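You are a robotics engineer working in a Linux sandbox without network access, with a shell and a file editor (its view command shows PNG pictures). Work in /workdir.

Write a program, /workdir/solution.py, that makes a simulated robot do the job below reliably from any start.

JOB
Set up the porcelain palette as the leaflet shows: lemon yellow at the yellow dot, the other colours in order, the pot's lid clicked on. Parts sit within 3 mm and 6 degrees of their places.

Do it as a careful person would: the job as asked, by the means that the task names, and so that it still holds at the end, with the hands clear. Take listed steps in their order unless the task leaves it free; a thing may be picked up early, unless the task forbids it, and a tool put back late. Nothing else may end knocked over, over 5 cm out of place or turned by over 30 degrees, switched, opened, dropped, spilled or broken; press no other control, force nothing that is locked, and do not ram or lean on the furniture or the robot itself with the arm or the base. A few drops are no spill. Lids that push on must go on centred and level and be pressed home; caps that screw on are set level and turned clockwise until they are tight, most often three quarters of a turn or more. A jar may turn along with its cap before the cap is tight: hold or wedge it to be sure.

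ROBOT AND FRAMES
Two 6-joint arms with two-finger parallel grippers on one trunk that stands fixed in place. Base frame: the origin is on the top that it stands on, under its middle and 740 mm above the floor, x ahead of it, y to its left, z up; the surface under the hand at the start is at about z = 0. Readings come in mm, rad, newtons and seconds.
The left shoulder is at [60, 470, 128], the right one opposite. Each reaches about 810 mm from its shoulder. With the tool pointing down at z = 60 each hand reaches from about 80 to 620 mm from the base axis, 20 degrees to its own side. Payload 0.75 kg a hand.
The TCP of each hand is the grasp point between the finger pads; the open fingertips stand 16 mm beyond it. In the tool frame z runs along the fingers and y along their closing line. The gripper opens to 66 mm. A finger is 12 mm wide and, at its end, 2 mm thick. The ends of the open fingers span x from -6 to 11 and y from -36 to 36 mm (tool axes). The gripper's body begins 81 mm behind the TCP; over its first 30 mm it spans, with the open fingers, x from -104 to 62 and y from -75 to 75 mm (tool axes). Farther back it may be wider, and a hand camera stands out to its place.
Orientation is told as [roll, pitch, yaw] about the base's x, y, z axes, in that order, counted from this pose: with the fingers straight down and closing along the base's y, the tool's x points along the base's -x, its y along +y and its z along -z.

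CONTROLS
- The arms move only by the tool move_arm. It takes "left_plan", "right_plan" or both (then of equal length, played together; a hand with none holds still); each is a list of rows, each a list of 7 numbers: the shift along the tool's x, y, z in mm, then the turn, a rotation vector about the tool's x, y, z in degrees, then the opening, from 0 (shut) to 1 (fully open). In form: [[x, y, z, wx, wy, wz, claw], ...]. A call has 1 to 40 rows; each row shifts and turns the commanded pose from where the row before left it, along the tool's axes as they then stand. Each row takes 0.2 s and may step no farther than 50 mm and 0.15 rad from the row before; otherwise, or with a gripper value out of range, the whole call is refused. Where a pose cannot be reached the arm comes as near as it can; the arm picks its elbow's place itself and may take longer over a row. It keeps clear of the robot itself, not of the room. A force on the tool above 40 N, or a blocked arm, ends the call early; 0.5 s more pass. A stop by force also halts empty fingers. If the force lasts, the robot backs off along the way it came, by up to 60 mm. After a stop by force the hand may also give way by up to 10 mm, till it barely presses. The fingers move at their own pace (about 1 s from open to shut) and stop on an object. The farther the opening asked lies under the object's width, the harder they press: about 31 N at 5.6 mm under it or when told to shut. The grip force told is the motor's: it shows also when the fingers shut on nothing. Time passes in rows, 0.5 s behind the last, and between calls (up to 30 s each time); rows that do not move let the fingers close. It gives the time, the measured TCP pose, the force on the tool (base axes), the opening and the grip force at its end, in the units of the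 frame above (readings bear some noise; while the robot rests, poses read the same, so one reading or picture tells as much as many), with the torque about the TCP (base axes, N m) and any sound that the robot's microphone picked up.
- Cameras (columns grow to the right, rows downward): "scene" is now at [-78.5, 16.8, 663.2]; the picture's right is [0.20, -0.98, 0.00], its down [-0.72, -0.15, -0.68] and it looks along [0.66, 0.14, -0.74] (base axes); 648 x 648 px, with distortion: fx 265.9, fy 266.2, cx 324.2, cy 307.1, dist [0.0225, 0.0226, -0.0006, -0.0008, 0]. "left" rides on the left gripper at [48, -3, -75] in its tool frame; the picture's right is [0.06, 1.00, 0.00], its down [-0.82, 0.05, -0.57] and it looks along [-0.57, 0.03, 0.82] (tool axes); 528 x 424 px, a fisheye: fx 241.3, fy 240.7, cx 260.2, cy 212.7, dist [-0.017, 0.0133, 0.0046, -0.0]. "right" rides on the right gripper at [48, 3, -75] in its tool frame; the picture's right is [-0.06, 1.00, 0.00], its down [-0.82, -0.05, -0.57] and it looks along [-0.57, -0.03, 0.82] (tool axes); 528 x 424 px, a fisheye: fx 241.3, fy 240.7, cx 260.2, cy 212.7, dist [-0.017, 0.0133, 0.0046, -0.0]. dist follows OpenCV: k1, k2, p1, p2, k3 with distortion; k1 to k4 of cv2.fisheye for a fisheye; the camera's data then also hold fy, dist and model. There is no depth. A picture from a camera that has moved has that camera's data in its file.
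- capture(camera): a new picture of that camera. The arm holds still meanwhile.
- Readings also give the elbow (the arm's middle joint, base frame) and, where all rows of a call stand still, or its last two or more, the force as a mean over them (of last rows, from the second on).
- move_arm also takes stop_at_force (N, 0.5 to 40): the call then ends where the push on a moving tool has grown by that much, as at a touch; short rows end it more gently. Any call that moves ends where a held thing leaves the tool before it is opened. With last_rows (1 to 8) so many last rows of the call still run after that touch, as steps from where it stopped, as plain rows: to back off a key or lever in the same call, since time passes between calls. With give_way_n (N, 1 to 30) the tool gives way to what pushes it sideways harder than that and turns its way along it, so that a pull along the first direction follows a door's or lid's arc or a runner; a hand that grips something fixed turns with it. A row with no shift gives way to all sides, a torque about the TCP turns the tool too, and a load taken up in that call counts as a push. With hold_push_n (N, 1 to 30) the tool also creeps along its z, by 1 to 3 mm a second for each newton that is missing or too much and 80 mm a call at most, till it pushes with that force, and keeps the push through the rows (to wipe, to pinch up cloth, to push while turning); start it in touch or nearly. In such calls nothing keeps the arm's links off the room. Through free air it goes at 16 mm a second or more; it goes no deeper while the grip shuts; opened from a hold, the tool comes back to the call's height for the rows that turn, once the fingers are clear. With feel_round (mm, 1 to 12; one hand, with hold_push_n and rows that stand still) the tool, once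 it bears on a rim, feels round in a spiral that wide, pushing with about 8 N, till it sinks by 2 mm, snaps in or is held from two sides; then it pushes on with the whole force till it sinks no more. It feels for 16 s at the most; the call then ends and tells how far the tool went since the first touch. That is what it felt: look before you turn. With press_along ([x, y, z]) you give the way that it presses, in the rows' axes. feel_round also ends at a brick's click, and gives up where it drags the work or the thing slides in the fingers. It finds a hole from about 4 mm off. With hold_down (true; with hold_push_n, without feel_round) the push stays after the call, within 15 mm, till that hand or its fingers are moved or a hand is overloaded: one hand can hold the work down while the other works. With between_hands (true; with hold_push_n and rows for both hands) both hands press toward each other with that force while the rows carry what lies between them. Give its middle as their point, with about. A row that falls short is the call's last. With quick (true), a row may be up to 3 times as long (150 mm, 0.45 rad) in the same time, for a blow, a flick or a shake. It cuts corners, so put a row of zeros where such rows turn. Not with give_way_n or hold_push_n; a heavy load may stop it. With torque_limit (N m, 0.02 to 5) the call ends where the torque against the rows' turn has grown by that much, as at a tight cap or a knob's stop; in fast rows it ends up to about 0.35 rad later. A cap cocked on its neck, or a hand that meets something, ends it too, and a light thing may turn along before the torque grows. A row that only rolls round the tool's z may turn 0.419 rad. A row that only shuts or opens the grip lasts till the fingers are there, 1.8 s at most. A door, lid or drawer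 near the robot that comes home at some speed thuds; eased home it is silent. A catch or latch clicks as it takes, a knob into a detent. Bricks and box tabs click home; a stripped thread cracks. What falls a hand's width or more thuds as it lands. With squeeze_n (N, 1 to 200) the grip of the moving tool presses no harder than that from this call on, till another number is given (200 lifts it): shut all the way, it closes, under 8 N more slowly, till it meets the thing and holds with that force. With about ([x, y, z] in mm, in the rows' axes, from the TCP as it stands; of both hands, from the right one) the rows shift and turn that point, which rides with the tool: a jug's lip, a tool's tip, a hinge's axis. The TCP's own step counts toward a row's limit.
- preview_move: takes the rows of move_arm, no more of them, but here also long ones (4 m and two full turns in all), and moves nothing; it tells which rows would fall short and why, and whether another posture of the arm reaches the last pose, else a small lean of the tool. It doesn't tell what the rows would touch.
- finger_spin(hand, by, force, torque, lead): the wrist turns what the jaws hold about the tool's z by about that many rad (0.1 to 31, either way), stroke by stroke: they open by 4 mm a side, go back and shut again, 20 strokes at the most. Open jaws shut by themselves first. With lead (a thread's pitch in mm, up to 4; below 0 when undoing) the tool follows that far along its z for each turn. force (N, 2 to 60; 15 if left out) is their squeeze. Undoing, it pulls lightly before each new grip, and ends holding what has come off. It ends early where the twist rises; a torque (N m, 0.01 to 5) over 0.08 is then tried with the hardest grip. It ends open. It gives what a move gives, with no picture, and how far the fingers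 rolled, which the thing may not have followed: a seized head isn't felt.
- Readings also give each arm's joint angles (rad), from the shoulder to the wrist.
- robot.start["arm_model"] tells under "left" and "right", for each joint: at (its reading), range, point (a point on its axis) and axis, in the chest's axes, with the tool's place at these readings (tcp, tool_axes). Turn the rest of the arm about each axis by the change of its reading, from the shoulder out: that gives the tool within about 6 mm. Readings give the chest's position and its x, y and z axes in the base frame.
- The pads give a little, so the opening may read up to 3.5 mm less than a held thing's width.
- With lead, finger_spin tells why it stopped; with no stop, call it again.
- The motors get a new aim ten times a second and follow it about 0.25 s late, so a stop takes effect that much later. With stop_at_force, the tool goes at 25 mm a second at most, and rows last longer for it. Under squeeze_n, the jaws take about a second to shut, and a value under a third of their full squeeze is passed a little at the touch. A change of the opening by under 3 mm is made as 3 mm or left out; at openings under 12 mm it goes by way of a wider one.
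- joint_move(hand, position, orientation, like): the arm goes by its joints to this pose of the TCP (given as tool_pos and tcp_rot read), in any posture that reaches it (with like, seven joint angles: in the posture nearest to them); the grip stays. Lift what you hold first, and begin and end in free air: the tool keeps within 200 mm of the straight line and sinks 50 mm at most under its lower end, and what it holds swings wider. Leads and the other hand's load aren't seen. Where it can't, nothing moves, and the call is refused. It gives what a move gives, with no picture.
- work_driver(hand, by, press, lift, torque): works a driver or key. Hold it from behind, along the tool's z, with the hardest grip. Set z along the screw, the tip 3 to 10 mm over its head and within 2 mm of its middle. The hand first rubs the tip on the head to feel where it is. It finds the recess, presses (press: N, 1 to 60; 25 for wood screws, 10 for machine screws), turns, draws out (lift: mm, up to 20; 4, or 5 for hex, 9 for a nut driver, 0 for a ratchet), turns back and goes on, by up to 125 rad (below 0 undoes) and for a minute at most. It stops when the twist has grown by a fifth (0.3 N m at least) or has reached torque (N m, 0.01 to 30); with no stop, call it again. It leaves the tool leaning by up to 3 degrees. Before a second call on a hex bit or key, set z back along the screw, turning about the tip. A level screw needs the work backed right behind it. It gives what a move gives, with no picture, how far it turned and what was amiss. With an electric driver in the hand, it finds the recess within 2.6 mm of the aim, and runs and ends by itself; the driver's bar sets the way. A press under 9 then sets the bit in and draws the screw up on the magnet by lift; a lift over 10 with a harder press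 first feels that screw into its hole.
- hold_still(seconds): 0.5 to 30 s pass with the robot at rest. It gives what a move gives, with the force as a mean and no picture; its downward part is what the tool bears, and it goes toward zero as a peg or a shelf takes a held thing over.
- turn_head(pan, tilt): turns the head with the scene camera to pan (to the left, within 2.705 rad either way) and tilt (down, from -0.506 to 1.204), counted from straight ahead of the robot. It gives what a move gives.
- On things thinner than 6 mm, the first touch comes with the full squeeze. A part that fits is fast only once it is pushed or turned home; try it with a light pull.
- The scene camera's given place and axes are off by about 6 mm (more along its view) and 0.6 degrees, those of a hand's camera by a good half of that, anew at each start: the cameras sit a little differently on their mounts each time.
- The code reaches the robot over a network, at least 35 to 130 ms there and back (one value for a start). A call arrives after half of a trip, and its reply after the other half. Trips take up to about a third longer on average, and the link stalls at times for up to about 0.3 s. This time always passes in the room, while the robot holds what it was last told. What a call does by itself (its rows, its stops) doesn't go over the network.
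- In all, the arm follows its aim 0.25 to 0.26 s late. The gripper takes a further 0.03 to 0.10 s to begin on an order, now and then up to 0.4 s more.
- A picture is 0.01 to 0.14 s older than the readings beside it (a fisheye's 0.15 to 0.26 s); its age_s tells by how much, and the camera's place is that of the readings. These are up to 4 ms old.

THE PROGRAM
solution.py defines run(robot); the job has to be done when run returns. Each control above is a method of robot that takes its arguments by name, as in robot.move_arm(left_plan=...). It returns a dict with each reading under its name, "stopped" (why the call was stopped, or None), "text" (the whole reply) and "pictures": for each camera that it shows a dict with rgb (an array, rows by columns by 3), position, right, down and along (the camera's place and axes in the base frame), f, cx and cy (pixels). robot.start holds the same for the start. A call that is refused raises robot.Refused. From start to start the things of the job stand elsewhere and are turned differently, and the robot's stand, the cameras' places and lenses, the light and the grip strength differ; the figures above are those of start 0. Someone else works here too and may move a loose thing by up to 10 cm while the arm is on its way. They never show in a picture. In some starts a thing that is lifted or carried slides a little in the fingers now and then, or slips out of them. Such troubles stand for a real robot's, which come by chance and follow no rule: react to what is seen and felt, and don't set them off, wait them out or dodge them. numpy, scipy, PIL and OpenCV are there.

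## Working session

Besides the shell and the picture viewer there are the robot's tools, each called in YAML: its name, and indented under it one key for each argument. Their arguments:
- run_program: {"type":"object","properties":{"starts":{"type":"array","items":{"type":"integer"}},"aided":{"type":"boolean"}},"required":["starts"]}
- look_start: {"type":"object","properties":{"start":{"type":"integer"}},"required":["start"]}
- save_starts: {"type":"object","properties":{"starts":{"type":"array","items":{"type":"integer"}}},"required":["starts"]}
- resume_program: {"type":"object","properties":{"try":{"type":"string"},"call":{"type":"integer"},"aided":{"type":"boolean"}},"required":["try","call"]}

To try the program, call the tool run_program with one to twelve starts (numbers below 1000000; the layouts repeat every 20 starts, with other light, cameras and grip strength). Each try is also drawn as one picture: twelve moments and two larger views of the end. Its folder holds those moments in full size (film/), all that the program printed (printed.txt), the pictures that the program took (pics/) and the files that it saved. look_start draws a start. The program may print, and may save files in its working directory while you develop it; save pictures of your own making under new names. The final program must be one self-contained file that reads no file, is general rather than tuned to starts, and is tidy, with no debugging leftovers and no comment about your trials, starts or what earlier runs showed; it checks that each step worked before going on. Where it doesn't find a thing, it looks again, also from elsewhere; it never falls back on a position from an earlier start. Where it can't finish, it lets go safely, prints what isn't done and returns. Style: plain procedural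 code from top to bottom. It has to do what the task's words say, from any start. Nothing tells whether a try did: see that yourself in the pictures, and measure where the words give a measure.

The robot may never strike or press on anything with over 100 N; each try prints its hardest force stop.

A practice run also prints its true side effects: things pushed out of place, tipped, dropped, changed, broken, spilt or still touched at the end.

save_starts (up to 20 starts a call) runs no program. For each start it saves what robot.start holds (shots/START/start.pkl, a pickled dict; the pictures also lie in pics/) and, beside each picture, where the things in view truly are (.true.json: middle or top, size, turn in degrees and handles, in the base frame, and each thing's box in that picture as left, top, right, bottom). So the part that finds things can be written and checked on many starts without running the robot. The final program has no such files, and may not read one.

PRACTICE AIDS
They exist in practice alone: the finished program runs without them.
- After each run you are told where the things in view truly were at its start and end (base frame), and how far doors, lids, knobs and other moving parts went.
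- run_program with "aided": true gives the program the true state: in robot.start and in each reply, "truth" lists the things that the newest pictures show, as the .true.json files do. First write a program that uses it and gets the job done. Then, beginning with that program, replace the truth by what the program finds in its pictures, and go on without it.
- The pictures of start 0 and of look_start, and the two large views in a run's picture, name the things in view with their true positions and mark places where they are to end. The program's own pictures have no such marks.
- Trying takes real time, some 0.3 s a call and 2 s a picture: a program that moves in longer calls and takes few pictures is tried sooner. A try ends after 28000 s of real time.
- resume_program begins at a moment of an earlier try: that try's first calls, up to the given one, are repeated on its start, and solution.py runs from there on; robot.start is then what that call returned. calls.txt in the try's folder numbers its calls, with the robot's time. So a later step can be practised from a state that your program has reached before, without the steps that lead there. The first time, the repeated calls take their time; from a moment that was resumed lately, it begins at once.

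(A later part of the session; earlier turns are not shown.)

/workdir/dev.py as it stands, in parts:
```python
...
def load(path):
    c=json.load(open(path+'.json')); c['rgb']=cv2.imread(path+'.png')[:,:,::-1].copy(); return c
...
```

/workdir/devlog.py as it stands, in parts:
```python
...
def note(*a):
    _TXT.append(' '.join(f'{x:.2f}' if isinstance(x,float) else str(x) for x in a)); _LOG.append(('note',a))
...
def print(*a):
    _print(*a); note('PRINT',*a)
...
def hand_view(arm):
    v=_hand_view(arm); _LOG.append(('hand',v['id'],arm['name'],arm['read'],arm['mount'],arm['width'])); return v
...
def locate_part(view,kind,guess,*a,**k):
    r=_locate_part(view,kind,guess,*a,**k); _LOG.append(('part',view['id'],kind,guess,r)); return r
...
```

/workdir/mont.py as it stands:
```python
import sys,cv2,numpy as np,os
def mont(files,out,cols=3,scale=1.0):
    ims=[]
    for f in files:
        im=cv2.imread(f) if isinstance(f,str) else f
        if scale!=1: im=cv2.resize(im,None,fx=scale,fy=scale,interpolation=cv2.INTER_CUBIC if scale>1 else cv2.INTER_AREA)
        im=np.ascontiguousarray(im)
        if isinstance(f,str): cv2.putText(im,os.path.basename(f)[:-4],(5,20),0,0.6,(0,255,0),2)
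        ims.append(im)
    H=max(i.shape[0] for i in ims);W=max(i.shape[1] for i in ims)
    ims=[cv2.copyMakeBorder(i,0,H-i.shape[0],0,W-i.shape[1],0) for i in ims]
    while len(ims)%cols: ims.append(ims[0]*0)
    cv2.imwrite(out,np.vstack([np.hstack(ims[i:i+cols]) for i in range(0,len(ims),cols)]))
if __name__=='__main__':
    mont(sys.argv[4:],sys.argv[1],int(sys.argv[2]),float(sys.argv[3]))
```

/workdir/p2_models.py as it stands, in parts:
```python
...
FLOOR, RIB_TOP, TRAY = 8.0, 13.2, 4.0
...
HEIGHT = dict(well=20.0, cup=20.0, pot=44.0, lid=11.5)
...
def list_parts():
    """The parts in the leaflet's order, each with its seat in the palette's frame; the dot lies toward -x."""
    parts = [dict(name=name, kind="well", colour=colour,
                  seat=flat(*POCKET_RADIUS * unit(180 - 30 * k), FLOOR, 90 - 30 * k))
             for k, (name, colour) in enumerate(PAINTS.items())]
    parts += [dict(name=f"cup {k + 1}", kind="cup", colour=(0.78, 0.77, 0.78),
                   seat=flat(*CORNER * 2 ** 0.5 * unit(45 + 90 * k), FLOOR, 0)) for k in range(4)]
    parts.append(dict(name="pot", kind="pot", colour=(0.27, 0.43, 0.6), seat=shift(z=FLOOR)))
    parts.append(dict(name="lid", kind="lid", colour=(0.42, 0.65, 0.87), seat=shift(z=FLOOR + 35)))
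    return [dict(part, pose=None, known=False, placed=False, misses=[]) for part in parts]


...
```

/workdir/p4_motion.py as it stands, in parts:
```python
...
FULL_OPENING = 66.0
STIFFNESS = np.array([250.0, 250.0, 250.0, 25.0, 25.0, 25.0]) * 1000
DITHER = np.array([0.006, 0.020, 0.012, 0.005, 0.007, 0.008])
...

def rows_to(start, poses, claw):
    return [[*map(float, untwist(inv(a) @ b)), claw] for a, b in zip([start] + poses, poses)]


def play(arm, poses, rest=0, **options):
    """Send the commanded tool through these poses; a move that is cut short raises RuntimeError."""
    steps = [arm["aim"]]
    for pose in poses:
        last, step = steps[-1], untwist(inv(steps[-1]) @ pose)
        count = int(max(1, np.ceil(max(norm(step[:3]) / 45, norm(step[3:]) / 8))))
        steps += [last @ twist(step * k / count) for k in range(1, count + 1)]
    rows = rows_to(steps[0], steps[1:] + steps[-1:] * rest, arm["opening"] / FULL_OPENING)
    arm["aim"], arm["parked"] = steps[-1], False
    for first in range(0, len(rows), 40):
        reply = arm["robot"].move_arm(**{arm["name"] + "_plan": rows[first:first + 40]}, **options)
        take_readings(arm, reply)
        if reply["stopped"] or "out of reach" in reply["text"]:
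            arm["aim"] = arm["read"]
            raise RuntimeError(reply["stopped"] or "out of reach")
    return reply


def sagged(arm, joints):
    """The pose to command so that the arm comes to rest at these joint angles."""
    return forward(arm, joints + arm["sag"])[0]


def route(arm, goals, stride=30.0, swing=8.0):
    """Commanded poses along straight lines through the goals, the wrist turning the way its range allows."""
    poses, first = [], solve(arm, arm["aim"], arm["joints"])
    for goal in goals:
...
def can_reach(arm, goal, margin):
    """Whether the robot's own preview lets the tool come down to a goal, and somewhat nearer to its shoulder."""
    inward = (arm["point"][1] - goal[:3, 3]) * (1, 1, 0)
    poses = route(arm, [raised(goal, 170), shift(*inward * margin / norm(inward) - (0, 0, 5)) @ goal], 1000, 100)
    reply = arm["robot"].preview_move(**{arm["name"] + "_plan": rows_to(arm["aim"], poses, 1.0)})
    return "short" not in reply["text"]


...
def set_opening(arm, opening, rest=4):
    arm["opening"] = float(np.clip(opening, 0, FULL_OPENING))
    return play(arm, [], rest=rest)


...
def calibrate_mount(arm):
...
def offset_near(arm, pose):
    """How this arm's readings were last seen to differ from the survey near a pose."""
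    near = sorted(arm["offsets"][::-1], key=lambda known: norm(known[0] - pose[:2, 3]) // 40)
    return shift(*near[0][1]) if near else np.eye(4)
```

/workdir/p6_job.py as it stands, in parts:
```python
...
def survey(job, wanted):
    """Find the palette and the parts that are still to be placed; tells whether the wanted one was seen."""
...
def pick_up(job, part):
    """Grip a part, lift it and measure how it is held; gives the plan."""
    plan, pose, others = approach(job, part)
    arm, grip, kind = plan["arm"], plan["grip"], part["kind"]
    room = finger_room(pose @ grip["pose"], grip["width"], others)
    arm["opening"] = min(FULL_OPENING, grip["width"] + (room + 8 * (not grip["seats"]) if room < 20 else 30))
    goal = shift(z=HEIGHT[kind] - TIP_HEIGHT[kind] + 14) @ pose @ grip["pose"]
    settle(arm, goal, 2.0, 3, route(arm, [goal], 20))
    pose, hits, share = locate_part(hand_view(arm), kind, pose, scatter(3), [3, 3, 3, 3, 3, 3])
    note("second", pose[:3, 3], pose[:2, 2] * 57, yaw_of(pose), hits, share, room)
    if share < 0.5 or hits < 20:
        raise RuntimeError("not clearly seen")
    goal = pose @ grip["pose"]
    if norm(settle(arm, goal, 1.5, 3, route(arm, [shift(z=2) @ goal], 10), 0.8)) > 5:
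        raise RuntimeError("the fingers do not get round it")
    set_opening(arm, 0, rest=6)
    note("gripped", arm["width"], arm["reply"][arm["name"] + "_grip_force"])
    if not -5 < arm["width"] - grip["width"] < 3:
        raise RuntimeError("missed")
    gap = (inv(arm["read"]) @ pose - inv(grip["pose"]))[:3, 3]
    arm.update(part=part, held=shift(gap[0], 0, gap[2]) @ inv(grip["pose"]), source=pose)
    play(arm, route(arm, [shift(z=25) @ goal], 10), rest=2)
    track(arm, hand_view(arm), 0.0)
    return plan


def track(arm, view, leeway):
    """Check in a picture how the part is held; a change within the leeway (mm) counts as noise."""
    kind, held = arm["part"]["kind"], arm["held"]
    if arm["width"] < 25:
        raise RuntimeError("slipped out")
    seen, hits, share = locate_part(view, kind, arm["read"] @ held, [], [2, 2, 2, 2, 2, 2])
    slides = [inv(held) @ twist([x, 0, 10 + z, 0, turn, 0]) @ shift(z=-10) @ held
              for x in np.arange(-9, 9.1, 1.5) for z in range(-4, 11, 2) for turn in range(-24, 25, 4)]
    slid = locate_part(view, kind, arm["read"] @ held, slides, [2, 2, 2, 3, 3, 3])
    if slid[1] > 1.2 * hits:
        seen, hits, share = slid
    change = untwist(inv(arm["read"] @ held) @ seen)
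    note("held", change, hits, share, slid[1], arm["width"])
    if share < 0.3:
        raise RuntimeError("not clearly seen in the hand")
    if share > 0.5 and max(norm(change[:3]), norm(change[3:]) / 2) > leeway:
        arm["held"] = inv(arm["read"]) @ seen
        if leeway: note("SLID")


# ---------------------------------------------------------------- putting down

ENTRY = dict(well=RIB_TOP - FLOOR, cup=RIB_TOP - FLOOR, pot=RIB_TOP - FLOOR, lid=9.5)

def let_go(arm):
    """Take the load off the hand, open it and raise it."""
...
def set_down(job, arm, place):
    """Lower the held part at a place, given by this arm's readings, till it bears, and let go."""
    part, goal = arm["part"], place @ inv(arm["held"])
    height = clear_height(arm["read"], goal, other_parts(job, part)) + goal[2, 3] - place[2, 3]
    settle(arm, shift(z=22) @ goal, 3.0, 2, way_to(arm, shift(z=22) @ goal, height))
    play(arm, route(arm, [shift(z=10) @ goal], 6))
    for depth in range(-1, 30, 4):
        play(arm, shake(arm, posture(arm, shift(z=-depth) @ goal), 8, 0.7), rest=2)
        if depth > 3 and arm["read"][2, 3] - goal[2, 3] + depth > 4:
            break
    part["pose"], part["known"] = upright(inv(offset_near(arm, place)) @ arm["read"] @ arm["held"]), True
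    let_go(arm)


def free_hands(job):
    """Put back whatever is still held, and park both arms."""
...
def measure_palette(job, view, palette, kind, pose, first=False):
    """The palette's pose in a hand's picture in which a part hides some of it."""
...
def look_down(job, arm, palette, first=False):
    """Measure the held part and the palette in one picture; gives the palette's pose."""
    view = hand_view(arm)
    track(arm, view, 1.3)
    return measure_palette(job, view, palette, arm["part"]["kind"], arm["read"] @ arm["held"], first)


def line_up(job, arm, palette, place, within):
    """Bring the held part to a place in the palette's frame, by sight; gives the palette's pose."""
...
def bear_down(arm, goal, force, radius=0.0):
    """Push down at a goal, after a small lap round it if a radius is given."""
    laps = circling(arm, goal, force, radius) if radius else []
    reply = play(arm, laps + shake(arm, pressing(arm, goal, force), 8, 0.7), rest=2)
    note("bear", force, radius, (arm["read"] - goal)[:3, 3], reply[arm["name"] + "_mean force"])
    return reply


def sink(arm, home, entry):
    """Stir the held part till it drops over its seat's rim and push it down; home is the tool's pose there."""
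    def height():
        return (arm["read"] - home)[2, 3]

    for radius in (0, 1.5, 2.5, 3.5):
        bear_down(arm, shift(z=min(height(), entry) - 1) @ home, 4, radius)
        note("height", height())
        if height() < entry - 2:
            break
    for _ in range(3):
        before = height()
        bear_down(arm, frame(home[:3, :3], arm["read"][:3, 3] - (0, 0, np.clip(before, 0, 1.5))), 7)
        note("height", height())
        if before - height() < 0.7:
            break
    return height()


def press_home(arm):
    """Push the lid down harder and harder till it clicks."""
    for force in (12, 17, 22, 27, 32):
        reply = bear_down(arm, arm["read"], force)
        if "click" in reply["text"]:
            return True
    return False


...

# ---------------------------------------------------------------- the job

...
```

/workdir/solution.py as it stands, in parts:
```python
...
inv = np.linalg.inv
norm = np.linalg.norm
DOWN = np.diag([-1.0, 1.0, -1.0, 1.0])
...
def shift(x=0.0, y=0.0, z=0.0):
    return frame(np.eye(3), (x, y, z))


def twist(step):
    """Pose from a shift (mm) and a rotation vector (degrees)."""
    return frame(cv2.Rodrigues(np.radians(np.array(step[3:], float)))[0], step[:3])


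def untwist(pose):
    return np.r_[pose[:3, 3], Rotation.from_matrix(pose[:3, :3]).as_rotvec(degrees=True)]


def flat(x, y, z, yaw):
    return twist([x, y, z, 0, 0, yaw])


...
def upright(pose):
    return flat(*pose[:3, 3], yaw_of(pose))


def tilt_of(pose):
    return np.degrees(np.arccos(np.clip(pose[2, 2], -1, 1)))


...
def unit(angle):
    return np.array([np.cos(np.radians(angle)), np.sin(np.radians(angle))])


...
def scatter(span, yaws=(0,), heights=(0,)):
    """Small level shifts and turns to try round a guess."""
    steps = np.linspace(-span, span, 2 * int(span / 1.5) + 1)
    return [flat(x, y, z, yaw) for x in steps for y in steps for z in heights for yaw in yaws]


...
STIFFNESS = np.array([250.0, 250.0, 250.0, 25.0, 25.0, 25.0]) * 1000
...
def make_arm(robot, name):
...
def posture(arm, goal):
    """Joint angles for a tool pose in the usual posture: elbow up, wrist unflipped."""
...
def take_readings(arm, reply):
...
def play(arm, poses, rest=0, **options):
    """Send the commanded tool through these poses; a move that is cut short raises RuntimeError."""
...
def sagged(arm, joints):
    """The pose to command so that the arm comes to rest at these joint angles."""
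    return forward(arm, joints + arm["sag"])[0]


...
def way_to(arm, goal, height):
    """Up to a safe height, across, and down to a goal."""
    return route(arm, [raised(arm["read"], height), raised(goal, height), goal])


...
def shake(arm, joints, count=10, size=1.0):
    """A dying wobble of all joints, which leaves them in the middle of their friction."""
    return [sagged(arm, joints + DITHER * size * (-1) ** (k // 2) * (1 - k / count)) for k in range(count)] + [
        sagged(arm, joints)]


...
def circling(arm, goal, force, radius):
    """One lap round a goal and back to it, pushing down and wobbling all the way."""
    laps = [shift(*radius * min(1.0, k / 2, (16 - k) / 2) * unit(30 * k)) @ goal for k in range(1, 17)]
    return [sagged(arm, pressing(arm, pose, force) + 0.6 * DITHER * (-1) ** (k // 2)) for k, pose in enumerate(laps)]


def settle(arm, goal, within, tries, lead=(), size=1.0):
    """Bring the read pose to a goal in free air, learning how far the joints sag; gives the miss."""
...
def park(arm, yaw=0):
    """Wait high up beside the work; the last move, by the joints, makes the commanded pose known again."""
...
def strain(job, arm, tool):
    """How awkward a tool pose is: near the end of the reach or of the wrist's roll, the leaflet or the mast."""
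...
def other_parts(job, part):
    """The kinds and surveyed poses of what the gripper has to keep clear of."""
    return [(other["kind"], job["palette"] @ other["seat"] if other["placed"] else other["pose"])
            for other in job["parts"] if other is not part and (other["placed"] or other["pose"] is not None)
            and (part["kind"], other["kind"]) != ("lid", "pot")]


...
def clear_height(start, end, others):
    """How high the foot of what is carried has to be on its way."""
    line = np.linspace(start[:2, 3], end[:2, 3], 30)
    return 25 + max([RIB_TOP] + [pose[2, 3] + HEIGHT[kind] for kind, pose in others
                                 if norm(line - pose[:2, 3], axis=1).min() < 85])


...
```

```bash
cd /workdir && grep -v "^settle" runs/019*/notes.txt; cat > t20.py <<'E'
from dev import *
D=pickle.load(open(glob.glob('runs/019*/stiff.pkl')[0],'rb'))
for xy in sorted({d[0] for d in D}):
    S=[d for d in D if d[0]==xy]
    dq=np.array([d[2]-d[1] for d in S]);tau=np.array([d[3][2]*d[4][2] for d in S])/1000
    for j in (1,2,4):
        c=dq[:,j]@tau[:,j]/(tau[:,j]@tau[:,j]);print(xy,j,'K',round(1/c),'res mrad',((dq[:,j]-c*tau[:,j])*1e3).round(0),'lever',S[0][3][2,j].round())
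E
python3 t20.py
```

```text
(140, -60) 25 4 [ 0.8 -0.4 -0.6] [1.84, 8.83, 2.54]
(140, -60) 25 12 [-0.4 -2.8 -1. ] [0.97, 6.23, 16.27]
(140, -60) 25 4 [ 0.1  0.7 -0.8] [0.59, 6.19, 4.61]
(140, -60) 25 12 [-0.4 -2.6 -1. ] [0.68, 4.35, 16.69]
(140, -60) 50 4 [ 2.1  0.4 -0.7] [-0.12, -5.44, 2.31]
(140, -60) 50 12 [ 1.8  0.4 -0.9] [1.52, 5.76, 14.24]
(140, -60) 50 4 [ 0.4  1.7 -0.5] [1.39, 6.47, 1.49]
(140, -60) 50 12 [-0.   1.  -0.8] [0.72, 1.06, 14.98]
(140, -60) 200 4 [ 1.1  1.2 -0.8] [0.48, -1.78, 1.53]
(140, -60) 200 12 [ 0.9  1.1 -0.9] [1.17, 4.23, 16.62]
(140, -60) 200 4 [ 0.7  2.1 -0.5] [-0.18, -1.47, 4.53]
(140, -60) 200 12 [ 0.6  2.  -0.5] [0.41, -0.22, 11.38]
(140, 60) 25 4 [ 0.  -1.4 -1.2] [0.79, 2.92, 2.38]
(140, 60) 25 12 [-0.8 -4.  -1.3] [1.36, 5.49, 17.38]
(140, 60) 25 4 [-1.3 -1.2 -1.1] [1.07, 7.88, 3.49]
(140, 60) 25 12 [-2.1 -4.7 -1.2] [-0.37, -1.68, 15.25]
(140, 60) 50 4 [ 0.1 -0.1 -1.2] [0.9, -0.75, 4.04]
(140, 60) 50 12 [-0.1 -0.2 -1.3] [0.88, 0.62, 17.25]
(140, 60) 50 4 [-1.5  2.  -1.1] [1.16, 9.7, 3.43]
(140, 60) 50 12 [-1.8 -0.5 -1.3] [-1.65, -6.76, 15.72]
(140, 60) 200 4 [ 0.1  1.8 -1.1] [0.93, 2.6, 2.15]
(140, 60) 200 12 [-0.5  1.6 -1.2] [-0.02, -2.63, 16.77]
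(140, 60) 200 4 [-0.3  2.1 -1.1] [-0.04, -1.54, 4.53]
(140, 60) 200 12 [-0.5  2.1 -1.2] [1.03, 2.8, 17.33]
(470, -520) 25 4 [ 2.  -0.3 -0.1] [7.97, -0.66, 4.32]
(470, -520) 25 12 [ 1.  -0.3 -0.1] [-1.59, 0.53, 13.38]
(470, -520) 25 4 [ 0.4 -1.8  0.1] [6.52, -1.38, 4.3]
(470, -520) 25 12 [-0.3 -1.8 -0.2] [-2.99, 0.03, 13.72]
(470, -520) 50 4 [-0.2 -1.3  0.1] [6.83, -1.59, 4.49]
(470, -520) 50 12 [-2.  -1.  -0.2] [-5.28, 0.01, 14.42]
(470, -520) 50 4 [-1.8 -0.5 -0.2] [5.75, -1.46, 4.13]
(470, -520) 50 12 [-1.8 -0.4 -0.4] [6.86, -0.73, 16.26]
(470, -520) 200 4 [-2.2 -1.1 -0.2] [10.5, -1.47, 4.61]
(470, -520) 200 12 [-2.6 -1.  -0.5] [2.93, -1.02, 16.22]
(470, -520) 200 4 [-4.8 -2.2  0.1] [1.07, -0.89, 5.58]
(470, -520) 200 12 [-6.  -1.9 -0.3] [4.66, -1.15, 19.34]
(140, -60) 1 K 306 res mrad [-3. -1.  3.  0. -0.  0. -0.  0. -2.  2.  4. -5.] lever -417.0
(140, -60) 2 K 195 res mrad [ -3.   4.  -4.   4.  -8.  -3. -11.   0.  -7.   4.  -6.  -5.] lever -278.0
(140, -60) 4 K 123 res mrad [-3.  3. -1.  3.  1.  1.  0. -4. -3.  0.  0. -2.] lever -41.0
(140, 60) 1 K 314 res mrad [-6. -3. -3. -9. -0.  3.  3. -1. -0.  2.  5.  5.] lever -530.0
(140, 60) 2 K 202 res mrad [ -1.   3.  -3.   4.  -3.  -1. -10.  -1. -11.   3. -10.  -0.] lever -342.0
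(140, 60) 4 K 184 res mrad [-10.  -4.  -2.  -6.  -1.   3.  -2.   1.  -0.   1.   4.   5.] lever -93.0
(470, -520) 1 K 176 res mrad [  1.   6.  -1.   3.  -4.   0. -11.   1. -10.   1. -13.   1.] lever -418.0
(470, -520) 2 K -666 res mrad [ -5. -18.  -2. -12.   3.  -5.  14.   2.  15.   2.  21.  10.] lever -251.0
(470, -520) 4 K 1 res mrad [ -6.   4.  -5.   3.  -8.  -0. -15.   9. -15.   4. -14.  -3.] lever -2.0
```

```bash
cd /workdir && cat > exp.py <<'E'

def run(robot):
    arm=make_arm(robot,'right');park(make_arm(robot,'left'))
    STIFFNESS[:]=200e3
    for xy,yaw,lean in(((470,-520),0,0),((140,60),80,-28)):
      for name in('shake','lap','plain','rest'):
        arm['parked']=False;park(arm)
        goal=flat(*xy,90,yaw)@DOWN@twist([0,0,0,0,lean,0])
        settle(arm,goal,.7,5,way_to(arm,goal,110));j=posture(arm,goal)
        out=[]
        for k in range(4):
            for _ in range(4):
                if name=='shake': play(arm,shake(arm,j)*3,rest=2)
                if name=='lap': play(arm,circling(arm,goal,0,5)+circling(arm,goal,0,2.5)[::-1],rest=2)
                if name=='plain': play(arm,[sagged(arm,posture(arm,shift(*5*unit(30*i))@goal)) for i in range(30)],rest=2)
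                if name=='rest': play(arm,[],rest=3)
            play(arm,shake(arm,j),rest=2);out.append(untwist(inv(goal)@arm['read']))
        note(xy,name,*out)
E
cat p[0-9]_*.py exp.py devlog.py > solution.py
```

```text
(no output)
```

run_program:
  starts: [3]

```text
start 3: the program ran to its end; ended at 1000 s after 208 calls; force stops 0; side effects: none; picture: runs/020_start3/film.png
truly, at the start (base frame, mm): porcelain palette middle [342.0, 82.0, 7.0], turned -85.0 degrees; lemon yellow paint well middle [318.0, 390.0, 14.0], turned -97.0 degrees; ochre paint well middle [242.0, -307.0, 14.0], turned -90.0 degrees; orange paint well middle [233.0, 475.0, 14.0], turned -87.0 degrees; scarlet paint well middle [330.0, -307.0, 14.0], turned 85.0 degrees; rose paint well middle [228.0, 311.0, 14.0], turned -92.0 degrees; violet paint well middle [242.0, -143.0, 14.0], turned -85.0 degrees; ultramarine paint well middle [330.0, -143.0, 14.0], turned 85.0 degrees; turquoise paint well middle [316.0, 308.0, 14.0], turned 88.0 degrees; sap green paint well middle [230.0, 393.0, 14.0], turned 93.0 degrees; burnt sienna paint well middle [242.0, -225.0, 14.0], turned 85.0 degrees; slate grey paint well middle [321.0, 472.0, 14.0], turned 88.0 degrees; lamp black paint well middle [330.0, -225.0, 14.0], turned -85.0 degrees; small mixing cup middle [409.0, 470.0, 14.0], turned -92.0 degrees; small mixing cup middle [404.0, 306.0, 14.0], turned -92.0 degrees; small mixing cup middle [418.0, -143.0, 14.0], turned -90.0 degrees
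truly, at the end (base frame, mm): porcelain palette middle [342.0, 82.0, 7.0], turned -85.0 degrees; lemon yellow paint well middle [318.0, 390.0, 14.0], turned -97.0 degrees; ochre paint well middle [242.0, -307.0, 14.0], turned -90.0 degrees; orange paint well middle [233.0, 475.0, 14.0], turned -87.0 degrees; scarlet paint well middle [330.0, -307.0, 14.0], turned 85.0 degrees; rose paint well middle [228.0, 311.0, 14.0], turned -92.0 degrees; violet paint well middle [242.0, -143.0, 14.0], turned -85.0 degrees; ultramarine paint well middle [330.0, -143.0, 14.0], turned 85.0 degrees; turquoise paint well middle [316.0, 308.0, 14.0], turned 88.0 degrees; sap green paint well middle [230.0, 393.0, 14.0], turned 93.0 degrees; burnt sienna paint well middle [242.0, -225.0, 14.0], turned 85.0 degrees; slate grey paint well middle [321.0, 472.0, 14.0], turned 88.0 degrees; lamp black paint well middle [330.0, -225.0, 14.0], turned -85.0 degrees; small mixing cup middle [409.0, 470.0, 14.0], turned -92.0 degrees; small mixing cup middle [404.0, 306.0, 14.0], turned -92.0 degrees; small mixing cup middle [418.0, -143.0, 14.0], turned -90.0 degrees
```

```bash
cd /workdir && grep -v "^settle" runs/020*/notes.txt; sed -n 12,14p runs/020*/calls.txt | cut -c1-600
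```

```text
(470, -520) shake [ 2.5 -0.8 -2.2 -0.2  0.1  0.2] [ 5.   1.3 -7.  -0.3 -0.2 -0.1] [ 7.5  1.9 -9.9 -0.5 -0.4  0.5] [  7.6   3.2 -10.1  -0.6  -0.2   0.5]
(470, -520) lap [ 2.1 -0.8  1.5 -0.   0.2  0.2] [ 1.6  0.6  1.2 -0.  -0.1 -0.2] [ 2.6 -0.9  0.2 -0.  -0.2 -0.2] [ 3.3 -1.5  2.1  0.1  0.   0. ]
(470, -520) plain [ 1.4  0.1  0.6 -0.   0.3  0.3] [ 1.2  0.5  0.5 -0.1  0.2  0.3] [ 1.1 -1.5 -0.4  0.1  0.   0.3] [ 1.6 -0.8  2.3 -0.1  0.1  0.2]
(470, -520) rest [ 0.4  1.  -1.  -0.1 -0.1 -0.3] [ 0.1  0.7  1.8  0.1  0.1 -0.1] [ 0.   0.4 -0.6  0.1 -0.1  0.1] [ 0.1  0.5 -0.3  0.1 -0.1 -0.1]
(140, 60) shake [ 1.3  2.4 -0.9 -0.3 -0.3 -0.3] [ 2.9  2.4  1.4  0.1 -0.4 -0.6] [ 5.6  0.1  1.3  0.4 -0.4 -0.7] [ 7.5  2.5  2.6  0.3 -0.7 -0.9]
(140, 60) lap [-2.2  0.2 -0.7 -0.1 -0.2  0. ] [-1.   3.1 -0.7  0.  -0.   0.1] [0.2 1.9 1.5 0.  0.3 0.1] [-2.1  1.2 -2.7  0.3 -0.1  0.2]
(140, 60) plain [ 0.4  0.3 -0.3  0.1 -0.1  0.1] [2.3 0.7 0.9 0.1 0.3 0.2] [ 2.4  0.6  3.   0.1  0.2 -0.2] [ 3.9 -0.5  3.8 -0.   0.2 -0.3]
(140, 60) rest [ 2.7 -0.2  4.5  0.   0.2  0. ] [1.5 0.7 1.  0.1 0.1 0.1] [ 0.9  0.5 -0.2 -0.2 -0.1  0. ] [ 1.4  0.5  1.5 -0.  -0.   0.2]
12 46.4 s move_arm
13 54.0 s move_arm
14 57.3 s move_arm
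```

```bash
cd /workdir && cat > exp.py <<'E'

def run(robot):
    global rows_to
    arm=make_arm(robot,'right');park(make_arm(robot,'left'))
    for xy,yaw,lean in(((470,-520),0,0),((140,60),80,-28)):
      for name in('round','half','split'):
        arm['parked']=False;park(arm)
        goal=flat(*xy,90,yaw)@DOWN@twist([0,0,0,0,lean,0])
        settle(arm,goal,.7,5,way_to(arm,goal,110));j=posture(arm,goal)
        out=[]
        for k in range(4):
            for _ in range(4):
                if name=='half': play(arm,shake(arm,j,size=.5)*3,rest=2)
                else:
                    rows=[]
                    for p in shake(arm,j)*3:
                        st=untwist(inv(arm['aim'])@p)
                        if name=='round': st=np.r_[np.round(st[:3]*2)/2,np.round(st[3:],1)]
                        if name=='split' and norm(st)<1e-6: st[:]=0
                        arm['aim']=arm['aim']@twist(st);rows.append([*map(float,st),1.])
                    take_readings(arm,robot.move_arm(right_plan=rows))
            play(arm,shake(arm,j),rest=2);out.append(untwist(inv(goal)@arm['read']))
        note(xy,name,*out)
E
cat p[0-9]_*.py exp.py devlog.py > solution.py
```

```text
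(no output)
```

run_program:
  starts: [3]

```text
start 3: the program ran to its end; ended at 902 s after 158 calls; force stops 0; side effects: none; picture: runs/021_start3/film.png
truly, at the start (base frame, mm): porcelain palette middle [342.0, 82.0, 7.0], turned -85.0 degrees; lemon yellow paint well middle [318.0, 390.0, 14.0], turned -97.0 degrees; ochre paint well middle [242.0, -307.0, 14.0], turned -90.0 degrees; orange paint well middle [233.0, 475.0, 14.0], turned -87.0 degrees; scarlet paint well middle [330.0, -307.0, 14.0], turned 85.0 degrees; rose paint well middle [228.0, 311.0, 14.0], turned -92.0 degrees; violet paint well middle [242.0, -143.0, 14.0], turned -85.0 degrees; ultramarine paint well middle [330.0, -143.0, 14.0], turned 85.0 degrees; turquoise paint well middle [316.0, 308.0, 14.0], turned 88.0 degrees; sap green paint well middle [230.0, 393.0, 14.0], turned 93.0 degrees; burnt sienna paint well middle [242.0, -225.0, 14.0], turned 85.0 degrees; slate grey paint well middle [321.0, 472.0, 14.0], turned 88.0 degrees; lamp black paint well middle [330.0, -225.0, 14.0], turned -85.0 degrees; small mixing cup middle [409.0, 470.0, 14.0], turned -92.0 degrees; small mixing cup middle [404.0, 306.0, 14.0], turned -92.0 degrees; small mixing cup middle [418.0, -143.0, 14.0], turned -90.0 degrees
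truly, at the end (base frame, mm): porcelain palette middle [342.0, 82.0, 7.0], turned -85.0 degrees; lemon yellow paint well middle [318.0, 390.0, 14.0], turned -97.0 degrees; ochre paint well middle [242.0, -307.0, 14.0], turned -90.0 degrees; orange paint well middle [233.0, 475.0, 14.0], turned -87.0 degrees; scarlet paint well middle [330.0, -307.0, 14.0], turned 85.0 degrees; rose paint well middle [228.0, 311.0, 14.0], turned -92.0 degrees; violet paint well middle [242.0, -143.0, 14.0], turned -85.0 degrees; ultramarine paint well middle [330.0, -143.0, 14.0], turned 85.0 degrees; turquoise paint well middle [316.0, 308.0, 14.0], turned 88.0 degrees; sap green paint well middle [230.0, 393.0, 14.0], turned 93.0 degrees; burnt sienna paint well middle [242.0, -225.0, 14.0], turned 85.0 degrees; slate grey paint well middle [321.0, 472.0, 14.0], turned 88.0 degrees; lamp black paint well middle [330.0, -225.0, 14.0], turned -85.0 degrees; small mixing cup middle [409.0, 470.0, 14.0], turned -92.0 degrees; small mixing cup middle [404.0, 306.0, 14.0], turned -92.0 degrees; small mixing cup middle [418.0, -143.0, 14.0], turned -90.0 degrees
```

```bash
cd /workdir && grep -v "^settle" runs/021*/notes.txt
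```

```text
(470, -520) round [ 2.1  0.7  2.3 -0.1  0.5  0.2] [ 1.3 -0.5 -0.7  0.   0.   0.3] [ 1.4  0.1 -2.3 -0.   0.1  0.2] [ 2.   0.4 -0.6 -0.   0.1  0.3]
(470, -520) half [-0.4 -1.3 -0.2  0.   0.  -0.2] [-0.2 -0.1 -2.5 -0.1  0.  -0.2] [-0.4  0.  -2.2 -0.   0.1  0.2] [ 0.4 -1.1 -1.4 -0.2  0.6  0. ]
(470, -520) split [ 3.5 -1.1  0.8 -0.3  0.2  0.2] [ 6.2 -1.6 -2.6 -0.4 -0.   0.5] [ 8.9 -1.7 -3.1 -0.8 -0.2  0.3] [13.3 -2.2 -2.9 -1.  -0.   0.4]
(140, 60) round [ 2.  -1.8  2.9  0.   0.2  0. ] [-0.3 -2.2 -0.5 -0.  -0.  -0.1] [ 1.5 -0.9  1.4  0.2  0.1  0.1] [ 1.4 -1.5  1.   0.1  0.2  0.1]
(140, 60) half [ 0.9 -0.5 -0.9 -0.3  0.1  0.1] [-0.2 -0.4 -6.9 -0.6 -0.4 -0.2] [ 2.  -0.9 -5.5 -0.9 -0.  -0.2] [ 1.8 -0.  -8.1 -1.1 -0.2  0.1]
(140, 60) split [ 4.6 -0.8 -0.4  0.2 -0.   0.1] [ 6.3 -1.4  1.6  0.2 -0.1  0. ] [10.5 -2.   4.6  0.5 -0.   0.1] [15.3 -3.1  3.4  0.7  0.1  0.1]
```

```bash
cd /workdir && python3 - <<'E'
s=open('p4_motion.py').read()
s=s.replace('np.array([250.0, 250.0, 250.0, 25.0, 25.0, 25.0]) * 1000','np.array([70.0, 280.0, 200.0, 100.0, 150.0, 25.0]) * 1000')
a=s.index('def rows_to');b=s.index('def sagged')
s=s[:a]+'''def rows_to(start, poses, claw):
    """Rows through poses and the pose they end at; they are rounded as the robot rounds them, so nothing adds up."""
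    rows = []
    for pose in poses:
        step = np.round(untwist(inv(start) @ pose), 1)
        rows.append([*map(float, step), claw])
        start = start @ twist(step)
    return rows, start


def play(arm, poses, rest=0):
    """Send the commanded tool through these poses; a move that is cut short raises RuntimeError."""
    steps, claw = [arm["aim"]], arm["opening"] / FULL_OPENING
    for pose in poses:
        last, step = steps[-1], untwist(inv(steps[-1]) @ pose)
        count = int(max(1, np.ceil(max(norm(step[:3]) / 45, norm(step[3:]) / 8))))
        steps += [last @ twist(step * k / count) for k in range(1, count + 1)]
    rows, arm["aim"] = rows_to(steps[0], steps[1:], claw)
    rows += [[0.0] * 6 + [claw]] * rest
    arm["parked"] = False
    for first in range(0, len(rows), 40):
        reply = arm["robot"].move_arm(**{arm["name"] + "_plan": rows[first:first + 40]})
        take_readings(arm, reply)
        if reply["stopped"] or "out of reach" in reply["text"]:
            arm["aim"] = arm["read"]
            raise RuntimeError(reply["stopped"] or "out of reach")
    return reply


'''+s[b:]
s=s.replace('rows_to(arm["aim"], poses, 1.0)}','rows_to(arm["aim"], poses, 1.0)[0]}')
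open('p4_motion.py','w').write(s)

s=open('p6_job.py').read()
a=s.index('def track');b=s.index('# ---------------------------------------------------------------- putting down')
s=s[:a]+'''def track(arm, view, margin):
    """Check in a picture how the part is held; a new pose counts where it fits better by the margin."""
    kind, held = arm["part"]["kind"], arm["held"]
    if arm["width"] < 25:
        raise RuntimeError("slipped out")
    slides = [inv(held) @ twist([x, 0, 10 + z, 0, turn, 0]) @ shift(z=-10) @ held
              for x in np.arange(-9, 9.1, 1.5) for z in range(-4, 11, 2) for turn in range(-16, 17, 4)]
    fits = [locate_part(view, kind, arm["read"] @ held, trials, [spread] * 6)
            for trials, spread in (([], 0.02), ([], 2), (slides, 2))]
    seen, hits, share = max(zip(fits, (margin, 1.0, 0.85)), key=lambda pair: pair[0][1] * pair[1])[0]
    change = untwist(inv(arm["read"] @ held) @ fits[1][0])
    note("held", change, [fit[1] for fit in fits], share, arm["width"], *(["SLID", untwist(inv(arm["read"] @ held) @ seen)] if margin and seen is not fits[0][0] else []))
    if share < 0.3:
        raise RuntimeError("not clearly seen in the hand")
    slid = untwist(arm["grip"] @ inv(arm["read"]) @ seen)
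    if norm(slid[:3]) > 14 or norm(slid[3:]) > 12:
        raise RuntimeError("has slid too far in the fingers")
    if seen is not fits[0][0]:
        arm["held"] = inv(arm["read"]) @ seen


'''+s[b:]
s=s.replace('arm.update(part=part, held','arm.update(part=part, grip=grip["pose"], held')
s=s.replace('track(arm, view, 1.3)','track(arm, view, 1.4)')
s=s.replace('''    part, goal = arm["part"], place @ inv(arm["held"])
''','''    part, goal, arm["part"] = arm["part"], place @ inv(arm["held"]), None
''')
a=s.index('def press_home');b=s.index('# ---------------------------------------------------------------- the job')
s=s[:a]+'''def find_seated(job, arm, part, palette, first=False):
    """Measure the palette and a part that has been let go in it; gives the palette's pose and the part's in it."""
    view, kind = hand_view(arm), part["kind"]
    palette = measure_palette(job, view, palette, kind, palette @ part["seat"], first)
    seen, hits, share = locate_part(view, kind, palette @ part["seat"], scatter(4.5, heights=(0, 4, 8)), [2] * 6)
    note("RESULT", part["name"], untwist(inv(palette @ part["seat"]) @ seen), hits, share)
    if share < 0.45:
        raise RuntimeError("not clearly seen in its place")
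    return palette, inv(palette) @ seen


def put_in(job, part, plan):
    """Bring the held part over its seat, work it in, let go and check how it sits."""
    arm, kind = plan["arm"], part["kind"]
    seat = inv(job["palette"]) @ plan["goal"]
    palette = offset_near(arm, plan["goal"]) @ job["palette"]
    goal = shift(z=45) @ palette @ seat @ inv(arm["held"])
    height = clear_height(arm["read"], goal, other_parts(job, part)) + goal[2, 3] - seat[2, 3] - 45
    settle(arm, goal, 5.0, 2, way_to(arm, goal, height))
    palette = look_down(job, arm, palette, True)
    arm["offsets"].append((plan["goal"][:2, 3], (palette @ seat - plan["goal"])[:3, 3]))
    palette = line_up(job, arm, palette, shift(z=26) @ seat, 1.8)
    for nudge in ((0, 0), (0, 0), (1, 0), (-1, 0), (0, 1), (0, -1)):
        place = seat @ shift(*nudge)
        palette = line_up(job, arm, palette, shift(z=ENTRY + 4) @ place, 0.7)
        sink(arm, palette @ place @ inv(arm["held"]))
        palette = look_down(job, arm, palette)
        off = untwist(inv(palette @ seat) @ arm["read"] @ arm["held"])
        note("seated?", off)
        if off[2] < 2.3:
            break
        play(arm, route(arm, [shift(z=ENTRY + 4 - off[2]) @ arm["read"]], 3))
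    else:
        raise RuntimeError("does not go in")
    let_go(arm)
    pose = find_seated(job, arm, part, palette)[1]
    part["pose"], part["known"] = upright(job["palette"] @ pose), True
    off = untwist(inv(part["seat"]) @ pose)
    if norm(off[:2]) > 2.5 or off[2] > 2.2 or norm(off[3:]) > 4:
        raise RuntimeError("does not sit in its place")
    part["placed"] = True


def press_lid(job, lid):
    """Push the lid that lies on the pot down with two fingertips, harder and harder, till it clicks."""
    tips = [flat(0, 0, HEIGHT["lid"], yaw) @ DOWN @ twist([0, 0, 0, 0, lean, 0]) @ shift(-3, 0, -16.3)
            for lean in (0, -10) for yaw in range(-90, 91, 30)]
    seat = job["palette"] @ lid["seat"]
    arm, tip = min(((arm, tip) for arm in job["arms"] for tip in tips),
                   key=lambda pair: strain(job, pair[0], seat @ pair[1]) + tilt_of(pair[1] @ DOWN) / 5)
    palette = offset_near(arm, seat) @ job["palette"]
    hover = shift(z=35) @ palette @ lid["seat"] @ tip
    settle(arm, hover, 5.0, 2, way_to(arm, hover, hover[2, 3]))
    palette, pose = find_seated(job, arm, lid, palette, True)
    goal = palette @ shift(*pose[:3, 3]) @ tip
    arm["opening"] = 24.0
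    settle(arm, shift(z=6) @ goal, 1.0, 4, route(arm, [shift(z=6) @ goal], 8), 0.8)
    for force in (5, 11, 17, 22, 27, 31):
        clicked = "click" in bear_down(arm, goal, force)["text"]
        if clicked:
            break
    play(arm, route(arm, [shift(z=35) @ goal], 8))
    set_opening(arm, FULL_OPENING)
    find_seated(job, arm, lid, palette)
    return clicked


'''+s[b:]
s=s.replace('ENTRY = dict(well=RIB_TOP - FLOOR, cup=RIB_TOP - FLOOR, pot=RIB_TOP - FLOOR, lid=9.5)','ENTRY = RIB_TOP - FLOOR')
s=s.replace('def sink(arm, home, entry):','def sink(arm, home):').replace('min(height(), entry) - 1','min(height(), ENTRY) - 1').replace('height() < entry - 2','height() < ENTRY - 2')
s=s.replace('''    return height()


def find_seated''','''

def find_seated''')
open('p6_job.py','w').write(s)
s=open('p2_models.py').read()
s=s.replace('shift(z=FLOOR + 35)','shift(z=FLOOR + 39)')
open('p2_models.py','w').write(s)
E
cat > exp.py <<'E'

def run(robot):
    job = dict(robot=robot, arms=[make_arm(robot, name) for name in ("right", "left")], parts=list_parts(), palette=None, leaflet=0.0)
    for arm in job["arms"]: calibrate_mount(arm)
    for part in job["parts"][-2:]:
        note("=====", part["name"])
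        survey(job,part);plan=pick_up(job,part)
        if not plan['final']:
            set_down(job, plan["arm"], offset_near(plan["arm"], plan["goal"]) @ plan["goal"]);free_hands(job);plan=pick_up(job,part)
        try: put_in(job,part,plan)
        except RuntimeError as e: print(e)
        free_hands(job)
    part['placed']=False
    print(press_lid(job,part))
    free_hands(job)
E
cat p[0-9]_*.py exp.py devlog.py > solution.py; python3 -c "import ast;ast.parse(open('solution.py').read())"
```

```text
(no output)
```

run_program:
  starts: [3]

```text
start 3: the program ran to its end; ended at 188 s after 99 calls; force stops 0; side effects: none; picture: runs/022_start3/film.png
truly, at the start (base frame, mm): porcelain palette middle [342.0, 82.0, 7.0], turned -85.0 degrees; lemon yellow paint well middle [318.0, 390.0, 14.0], turned -97.0 degrees; ochre paint well middle [242.0, -307.0, 14.0], turned -90.0 degrees; orange paint well middle [233.0, 475.0, 14.0], turned -87.0 degrees; scarlet paint well middle [330.0, -307.0, 14.0], turned 85.0 degrees; rose paint well middle [228.0, 311.0, 14.0], turned -92.0 degrees; violet paint well middle [242.0, -143.0, 14.0], turned -85.0 degrees; ultramarine paint well middle [330.0, -143.0, 14.0], turned 85.0 degrees; turquoise paint well middle [316.0, 308.0, 14.0], turned 88.0 degrees; sap green paint well middle [230.0, 393.0, 14.0], turned 93.0 degrees; burnt sienna paint well middle [242.0, -225.0, 14.0], turned 85.0 degrees; slate grey paint well middle [321.0, 472.0, 14.0], turned 88.0 degrees; lamp black paint well middle [330.0, -225.0, 14.0], turned -85.0 degrees; small mixing cup middle [409.0, 470.0, 14.0], turned -92.0 degrees; small mixing cup middle [404.0, 306.0, 14.0], turned -92.0 degrees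; small mixing cup middle [418.0, -143.0, 14.0], turned -90.0 degrees
truly, at the end (base frame, mm): porcelain palette middle [342.0, 82.0, 7.0], turned -85.0 degrees; lemon yellow paint well middle [318.0, 390.0, 14.0], turned -97.0 degrees; ochre paint well middle [242.0, -307.0, 14.0], turned -90.0 degrees; orange paint well middle [233.0, 475.0, 14.0], turned -87.0 degrees; scarlet paint well middle [330.0, -307.0, 14.0], turned 85.0 degrees; rose paint well middle [228.0, 311.0, 14.0], turned -92.0 degrees; violet paint well middle [242.0, -143.0, 14.0], turned -85.0 degrees; ultramarine paint well middle [330.0, -143.0, 14.0], turned 85.0 degrees; turquoise paint well middle [316.0, 308.0, 14.0], turned 88.0 degrees; sap green paint well middle [230.0, 393.0, 14.0], turned 93.0 degrees; burnt sienna paint well middle [242.0, -225.0, 14.0], turned 85.0 degrees; slate grey paint well middle [321.0, 472.0, 14.0], turned 88.0 degrees; lamp black paint well middle [330.0, -225.0, 14.0], turned -85.0 degrees; small mixing cup middle [409.0, 470.0, 14.0], turned -92.0 degrees; small mixing cup middle [404.0, 306.0, 14.0], turned -92.0 degrees; small mixing cup middle [418.0, -143.0, 14.0], turned -90.0 degrees
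False
```

```bash
cd /workdir && grep -v "^settle\|^#view" runs/022*/notes.txt | cut -c1-150
```

```text
mount [ 48.4  -0.9 -77.7] 0.99
mount [ 45.4  -0.7 -75.6] 0.94
===== pot
survey [333.6  78.4] 4.69 (np.float32(0.8617051), 913, 0.9817204301075269, array([0.5, 0.1, 0.1, 0.1], dtype=float32)) 18 18 0.75
plan left 0.01 True [0. 0. 0.]
found 4.00 {'lemon yellow': 0.96, 'slate grey': 0.87, 'turquoise': 0.68, 'pot': 0.89, 'cup 2': 0.92, 'cup 1': 0.76}
first [406.  383.2   2. ] [16.   7.2 -2. ] [0.  1.8] -0.00 81 1.00
plan left 0.02 True [0. 0. 0.]
second [405.9 385.    3.2] [0.1 1.6] -0.00 79 1.00 30.00
gripped 48.90 33.00
held [-0.  -0.2  0.4 -0.1  0.5 -0. ] [49, 64, 64] 1.00 48.90
held [ 0.1 -0.  -0.4 -0.1 -0.  -0. ] [56, 56, 57] 0.88 48.90
palette [-11.3  -3.9   3.9  -0.9   1.2  -1.2] 398 0.99
held [ 0.1  0.1 -0.4  0.2 -0.   0. ] [54, 53, 54] 0.84 48.90
palette [ 0.4  0.2 -0.2 -0.  -0.1  0.1] 405 0.97
off [-1.4 -0.8 -1.7  0.1  0.2 -0.2]
held [ 0.2 -0.1 -0.5 -0.  -0.1 -0. ] [54, 53, 55] 0.84 48.90
palette [ 0.5  0.1  0.2  0.  -0.  -0. ] 355 0.96
off [-0.1  0.1 -0.9 -0.   0.1  0.4]
bear 4 0 [-0.2  0.3 -1.9] [-3.5, 4.42, -1.31]
height 2.26
bear 7 0.00 [-0.2  0.1 -2.7] [5.33, -7.6, 5.22]
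height -1.94
bear 7 0.00 [ 0.3  0.1 -0.2] [0.06, -0.34, 6.48]
height -2.14
held [ 1.1  0.1 -0.9  0.1 -0.6 -0. ] [35, 47, 50] 0.55 48.90
palette [ 0.3  0.2 -0.2 -0.   0.   0.1] 329 0.96
seated? [-0.3  0.3 -2.   0.  -0.1 -0. ]
palette [-0.7 -0.4  0.  -0.   0.  -0.2] 477 0.96
RESULT pot [ 1.5 -0.1 -2.8 -0.3 -1.4 -0. ] 56 0.72
===== lid
survey [333.6  78.4] 4.68 (np.float32(0.86315256), 850, 0.963718820861678, array([0.6, 0.1, 0.1, 0.1], dtype=float32)) 17 17 1.12
plan right 2.51 True [  0. -28.   0.]
found 4.00 {'lid': 1.01, 'cup 4': 1.1, 'cup 3': 0.82}
first [ 416.  -218.9    4.5] [ 2.  11.1  0.5] [-1.5 -1.4] 0.00 50 0.96
plan right 2.37 True [  0. -20.   0.]
found 4.53 {'lid': 1.03, 'cup 4': 1.14, 'cup 3': 0.84}
first [ 416.7 -219.3    4.3] [ 0.7 -0.5 -0.2] [-1.9 -1.5] 0.00 50 0.96
plan right 2.33 True [  0. -20.   0.]
second [ 416.3 -220.     4.5] [-2.  -1.6] 0.00 49 0.94 25.83
gripped 54.90 33.00
held [-0.5  0.1  0.5 -0.2  0.3  0. ] [35, 38, 38] 0.95 54.90
held [ 0.3  0.1 -0.4  0.6 -0.1 -0. ] [35, 35, 35] 0.88 54.90
palette [ 3.  -0.8  4.9  1.5  0.2 -0.5] 427 0.89
held [ 0.   0.2 -0.3  0.5  0.3 -0. ] [34, 36, 36] 0.85 54.90
palette [-0.   0.  -0.1  0.1 -0.  -0. ] 413 0.86
off [-0.7  0.1  0.4 -0.1 -0.  -0.1]
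held [-0.4 -0.1 -0.1  0.5  0.2 -0. ] [24, 25, 25] 0.60 54.90
palette [-0.1 -0.7  0.1 -0.  -0.  -0.1] 409 0.86
off [ 0.3  0.7  0.4  0.1 -0.1  0.1]
bear 4 0 [0.6 0.9 0.4] [3.78, 7.39, 4.17]
height 4.57
bear 4 1.50 [-0.5 -1.1 -6.8] [6.54, 13.43, 1.89]
height -3.23
bear 7 0.00 [-0.7 -0.4 -0.4] [-0.66, -0.2, 3.88]
height -3.63
held [ 0.2  0.1  0.2  0.  -0.5 -0. ] [29, 34, 34] 0.72 54.90
palette [-0.4  0.   0.1  0.1  0.   0.1] 420 0.86
seated? [-1.7  0.1 -3.7  0.  -0.   0.1]
palette [ 0.7  0.1  0.1 -0.1 -0.1 -0.1] 476 0.85
RESULT lid [-0.2 -0.3 -3.4  1.1  0.1  0. ] 38 0.73
palette [-0.8 -0.3 -0.3 -1.   1.6 -1.4] 529 0.92
RESULT lid [ 0.1  0.1 -3.2  0.1  0.3 -0. ] 44 0.85
bear 5 0.00 [ 0.8  0.2 -0. ] [1.07, -1.35, 2.86]
TEXT 89 move_arm None ['heard: snap']
bear 11 0.00 [ 0.5 -0.1 -1.3] [1.29, -1.87, 8.46]
bear 17 0.00 [ 0.3 -0.1 -1.3] [-1.01, 0.06, 12.28]
bear 22 0.00 [ 0.1 -0.3 -1.5] [5.71, -8.11, 23.42]
bear 27 0.00 [ 0.   0.  -1.9] [5.51, -8.22, 26.67]
bear 31 0.00 [-0.1  0.1 -1.9] [4.26, -6.78, 28.46]
palette [ 0.2  0.2  0.2 -0.1 -0.1  0.1] 520 0.92
RESULT lid [-0.6  0.3 -4.4  0.4  0.4 -0. ] 44 0.85
PRINT False
```

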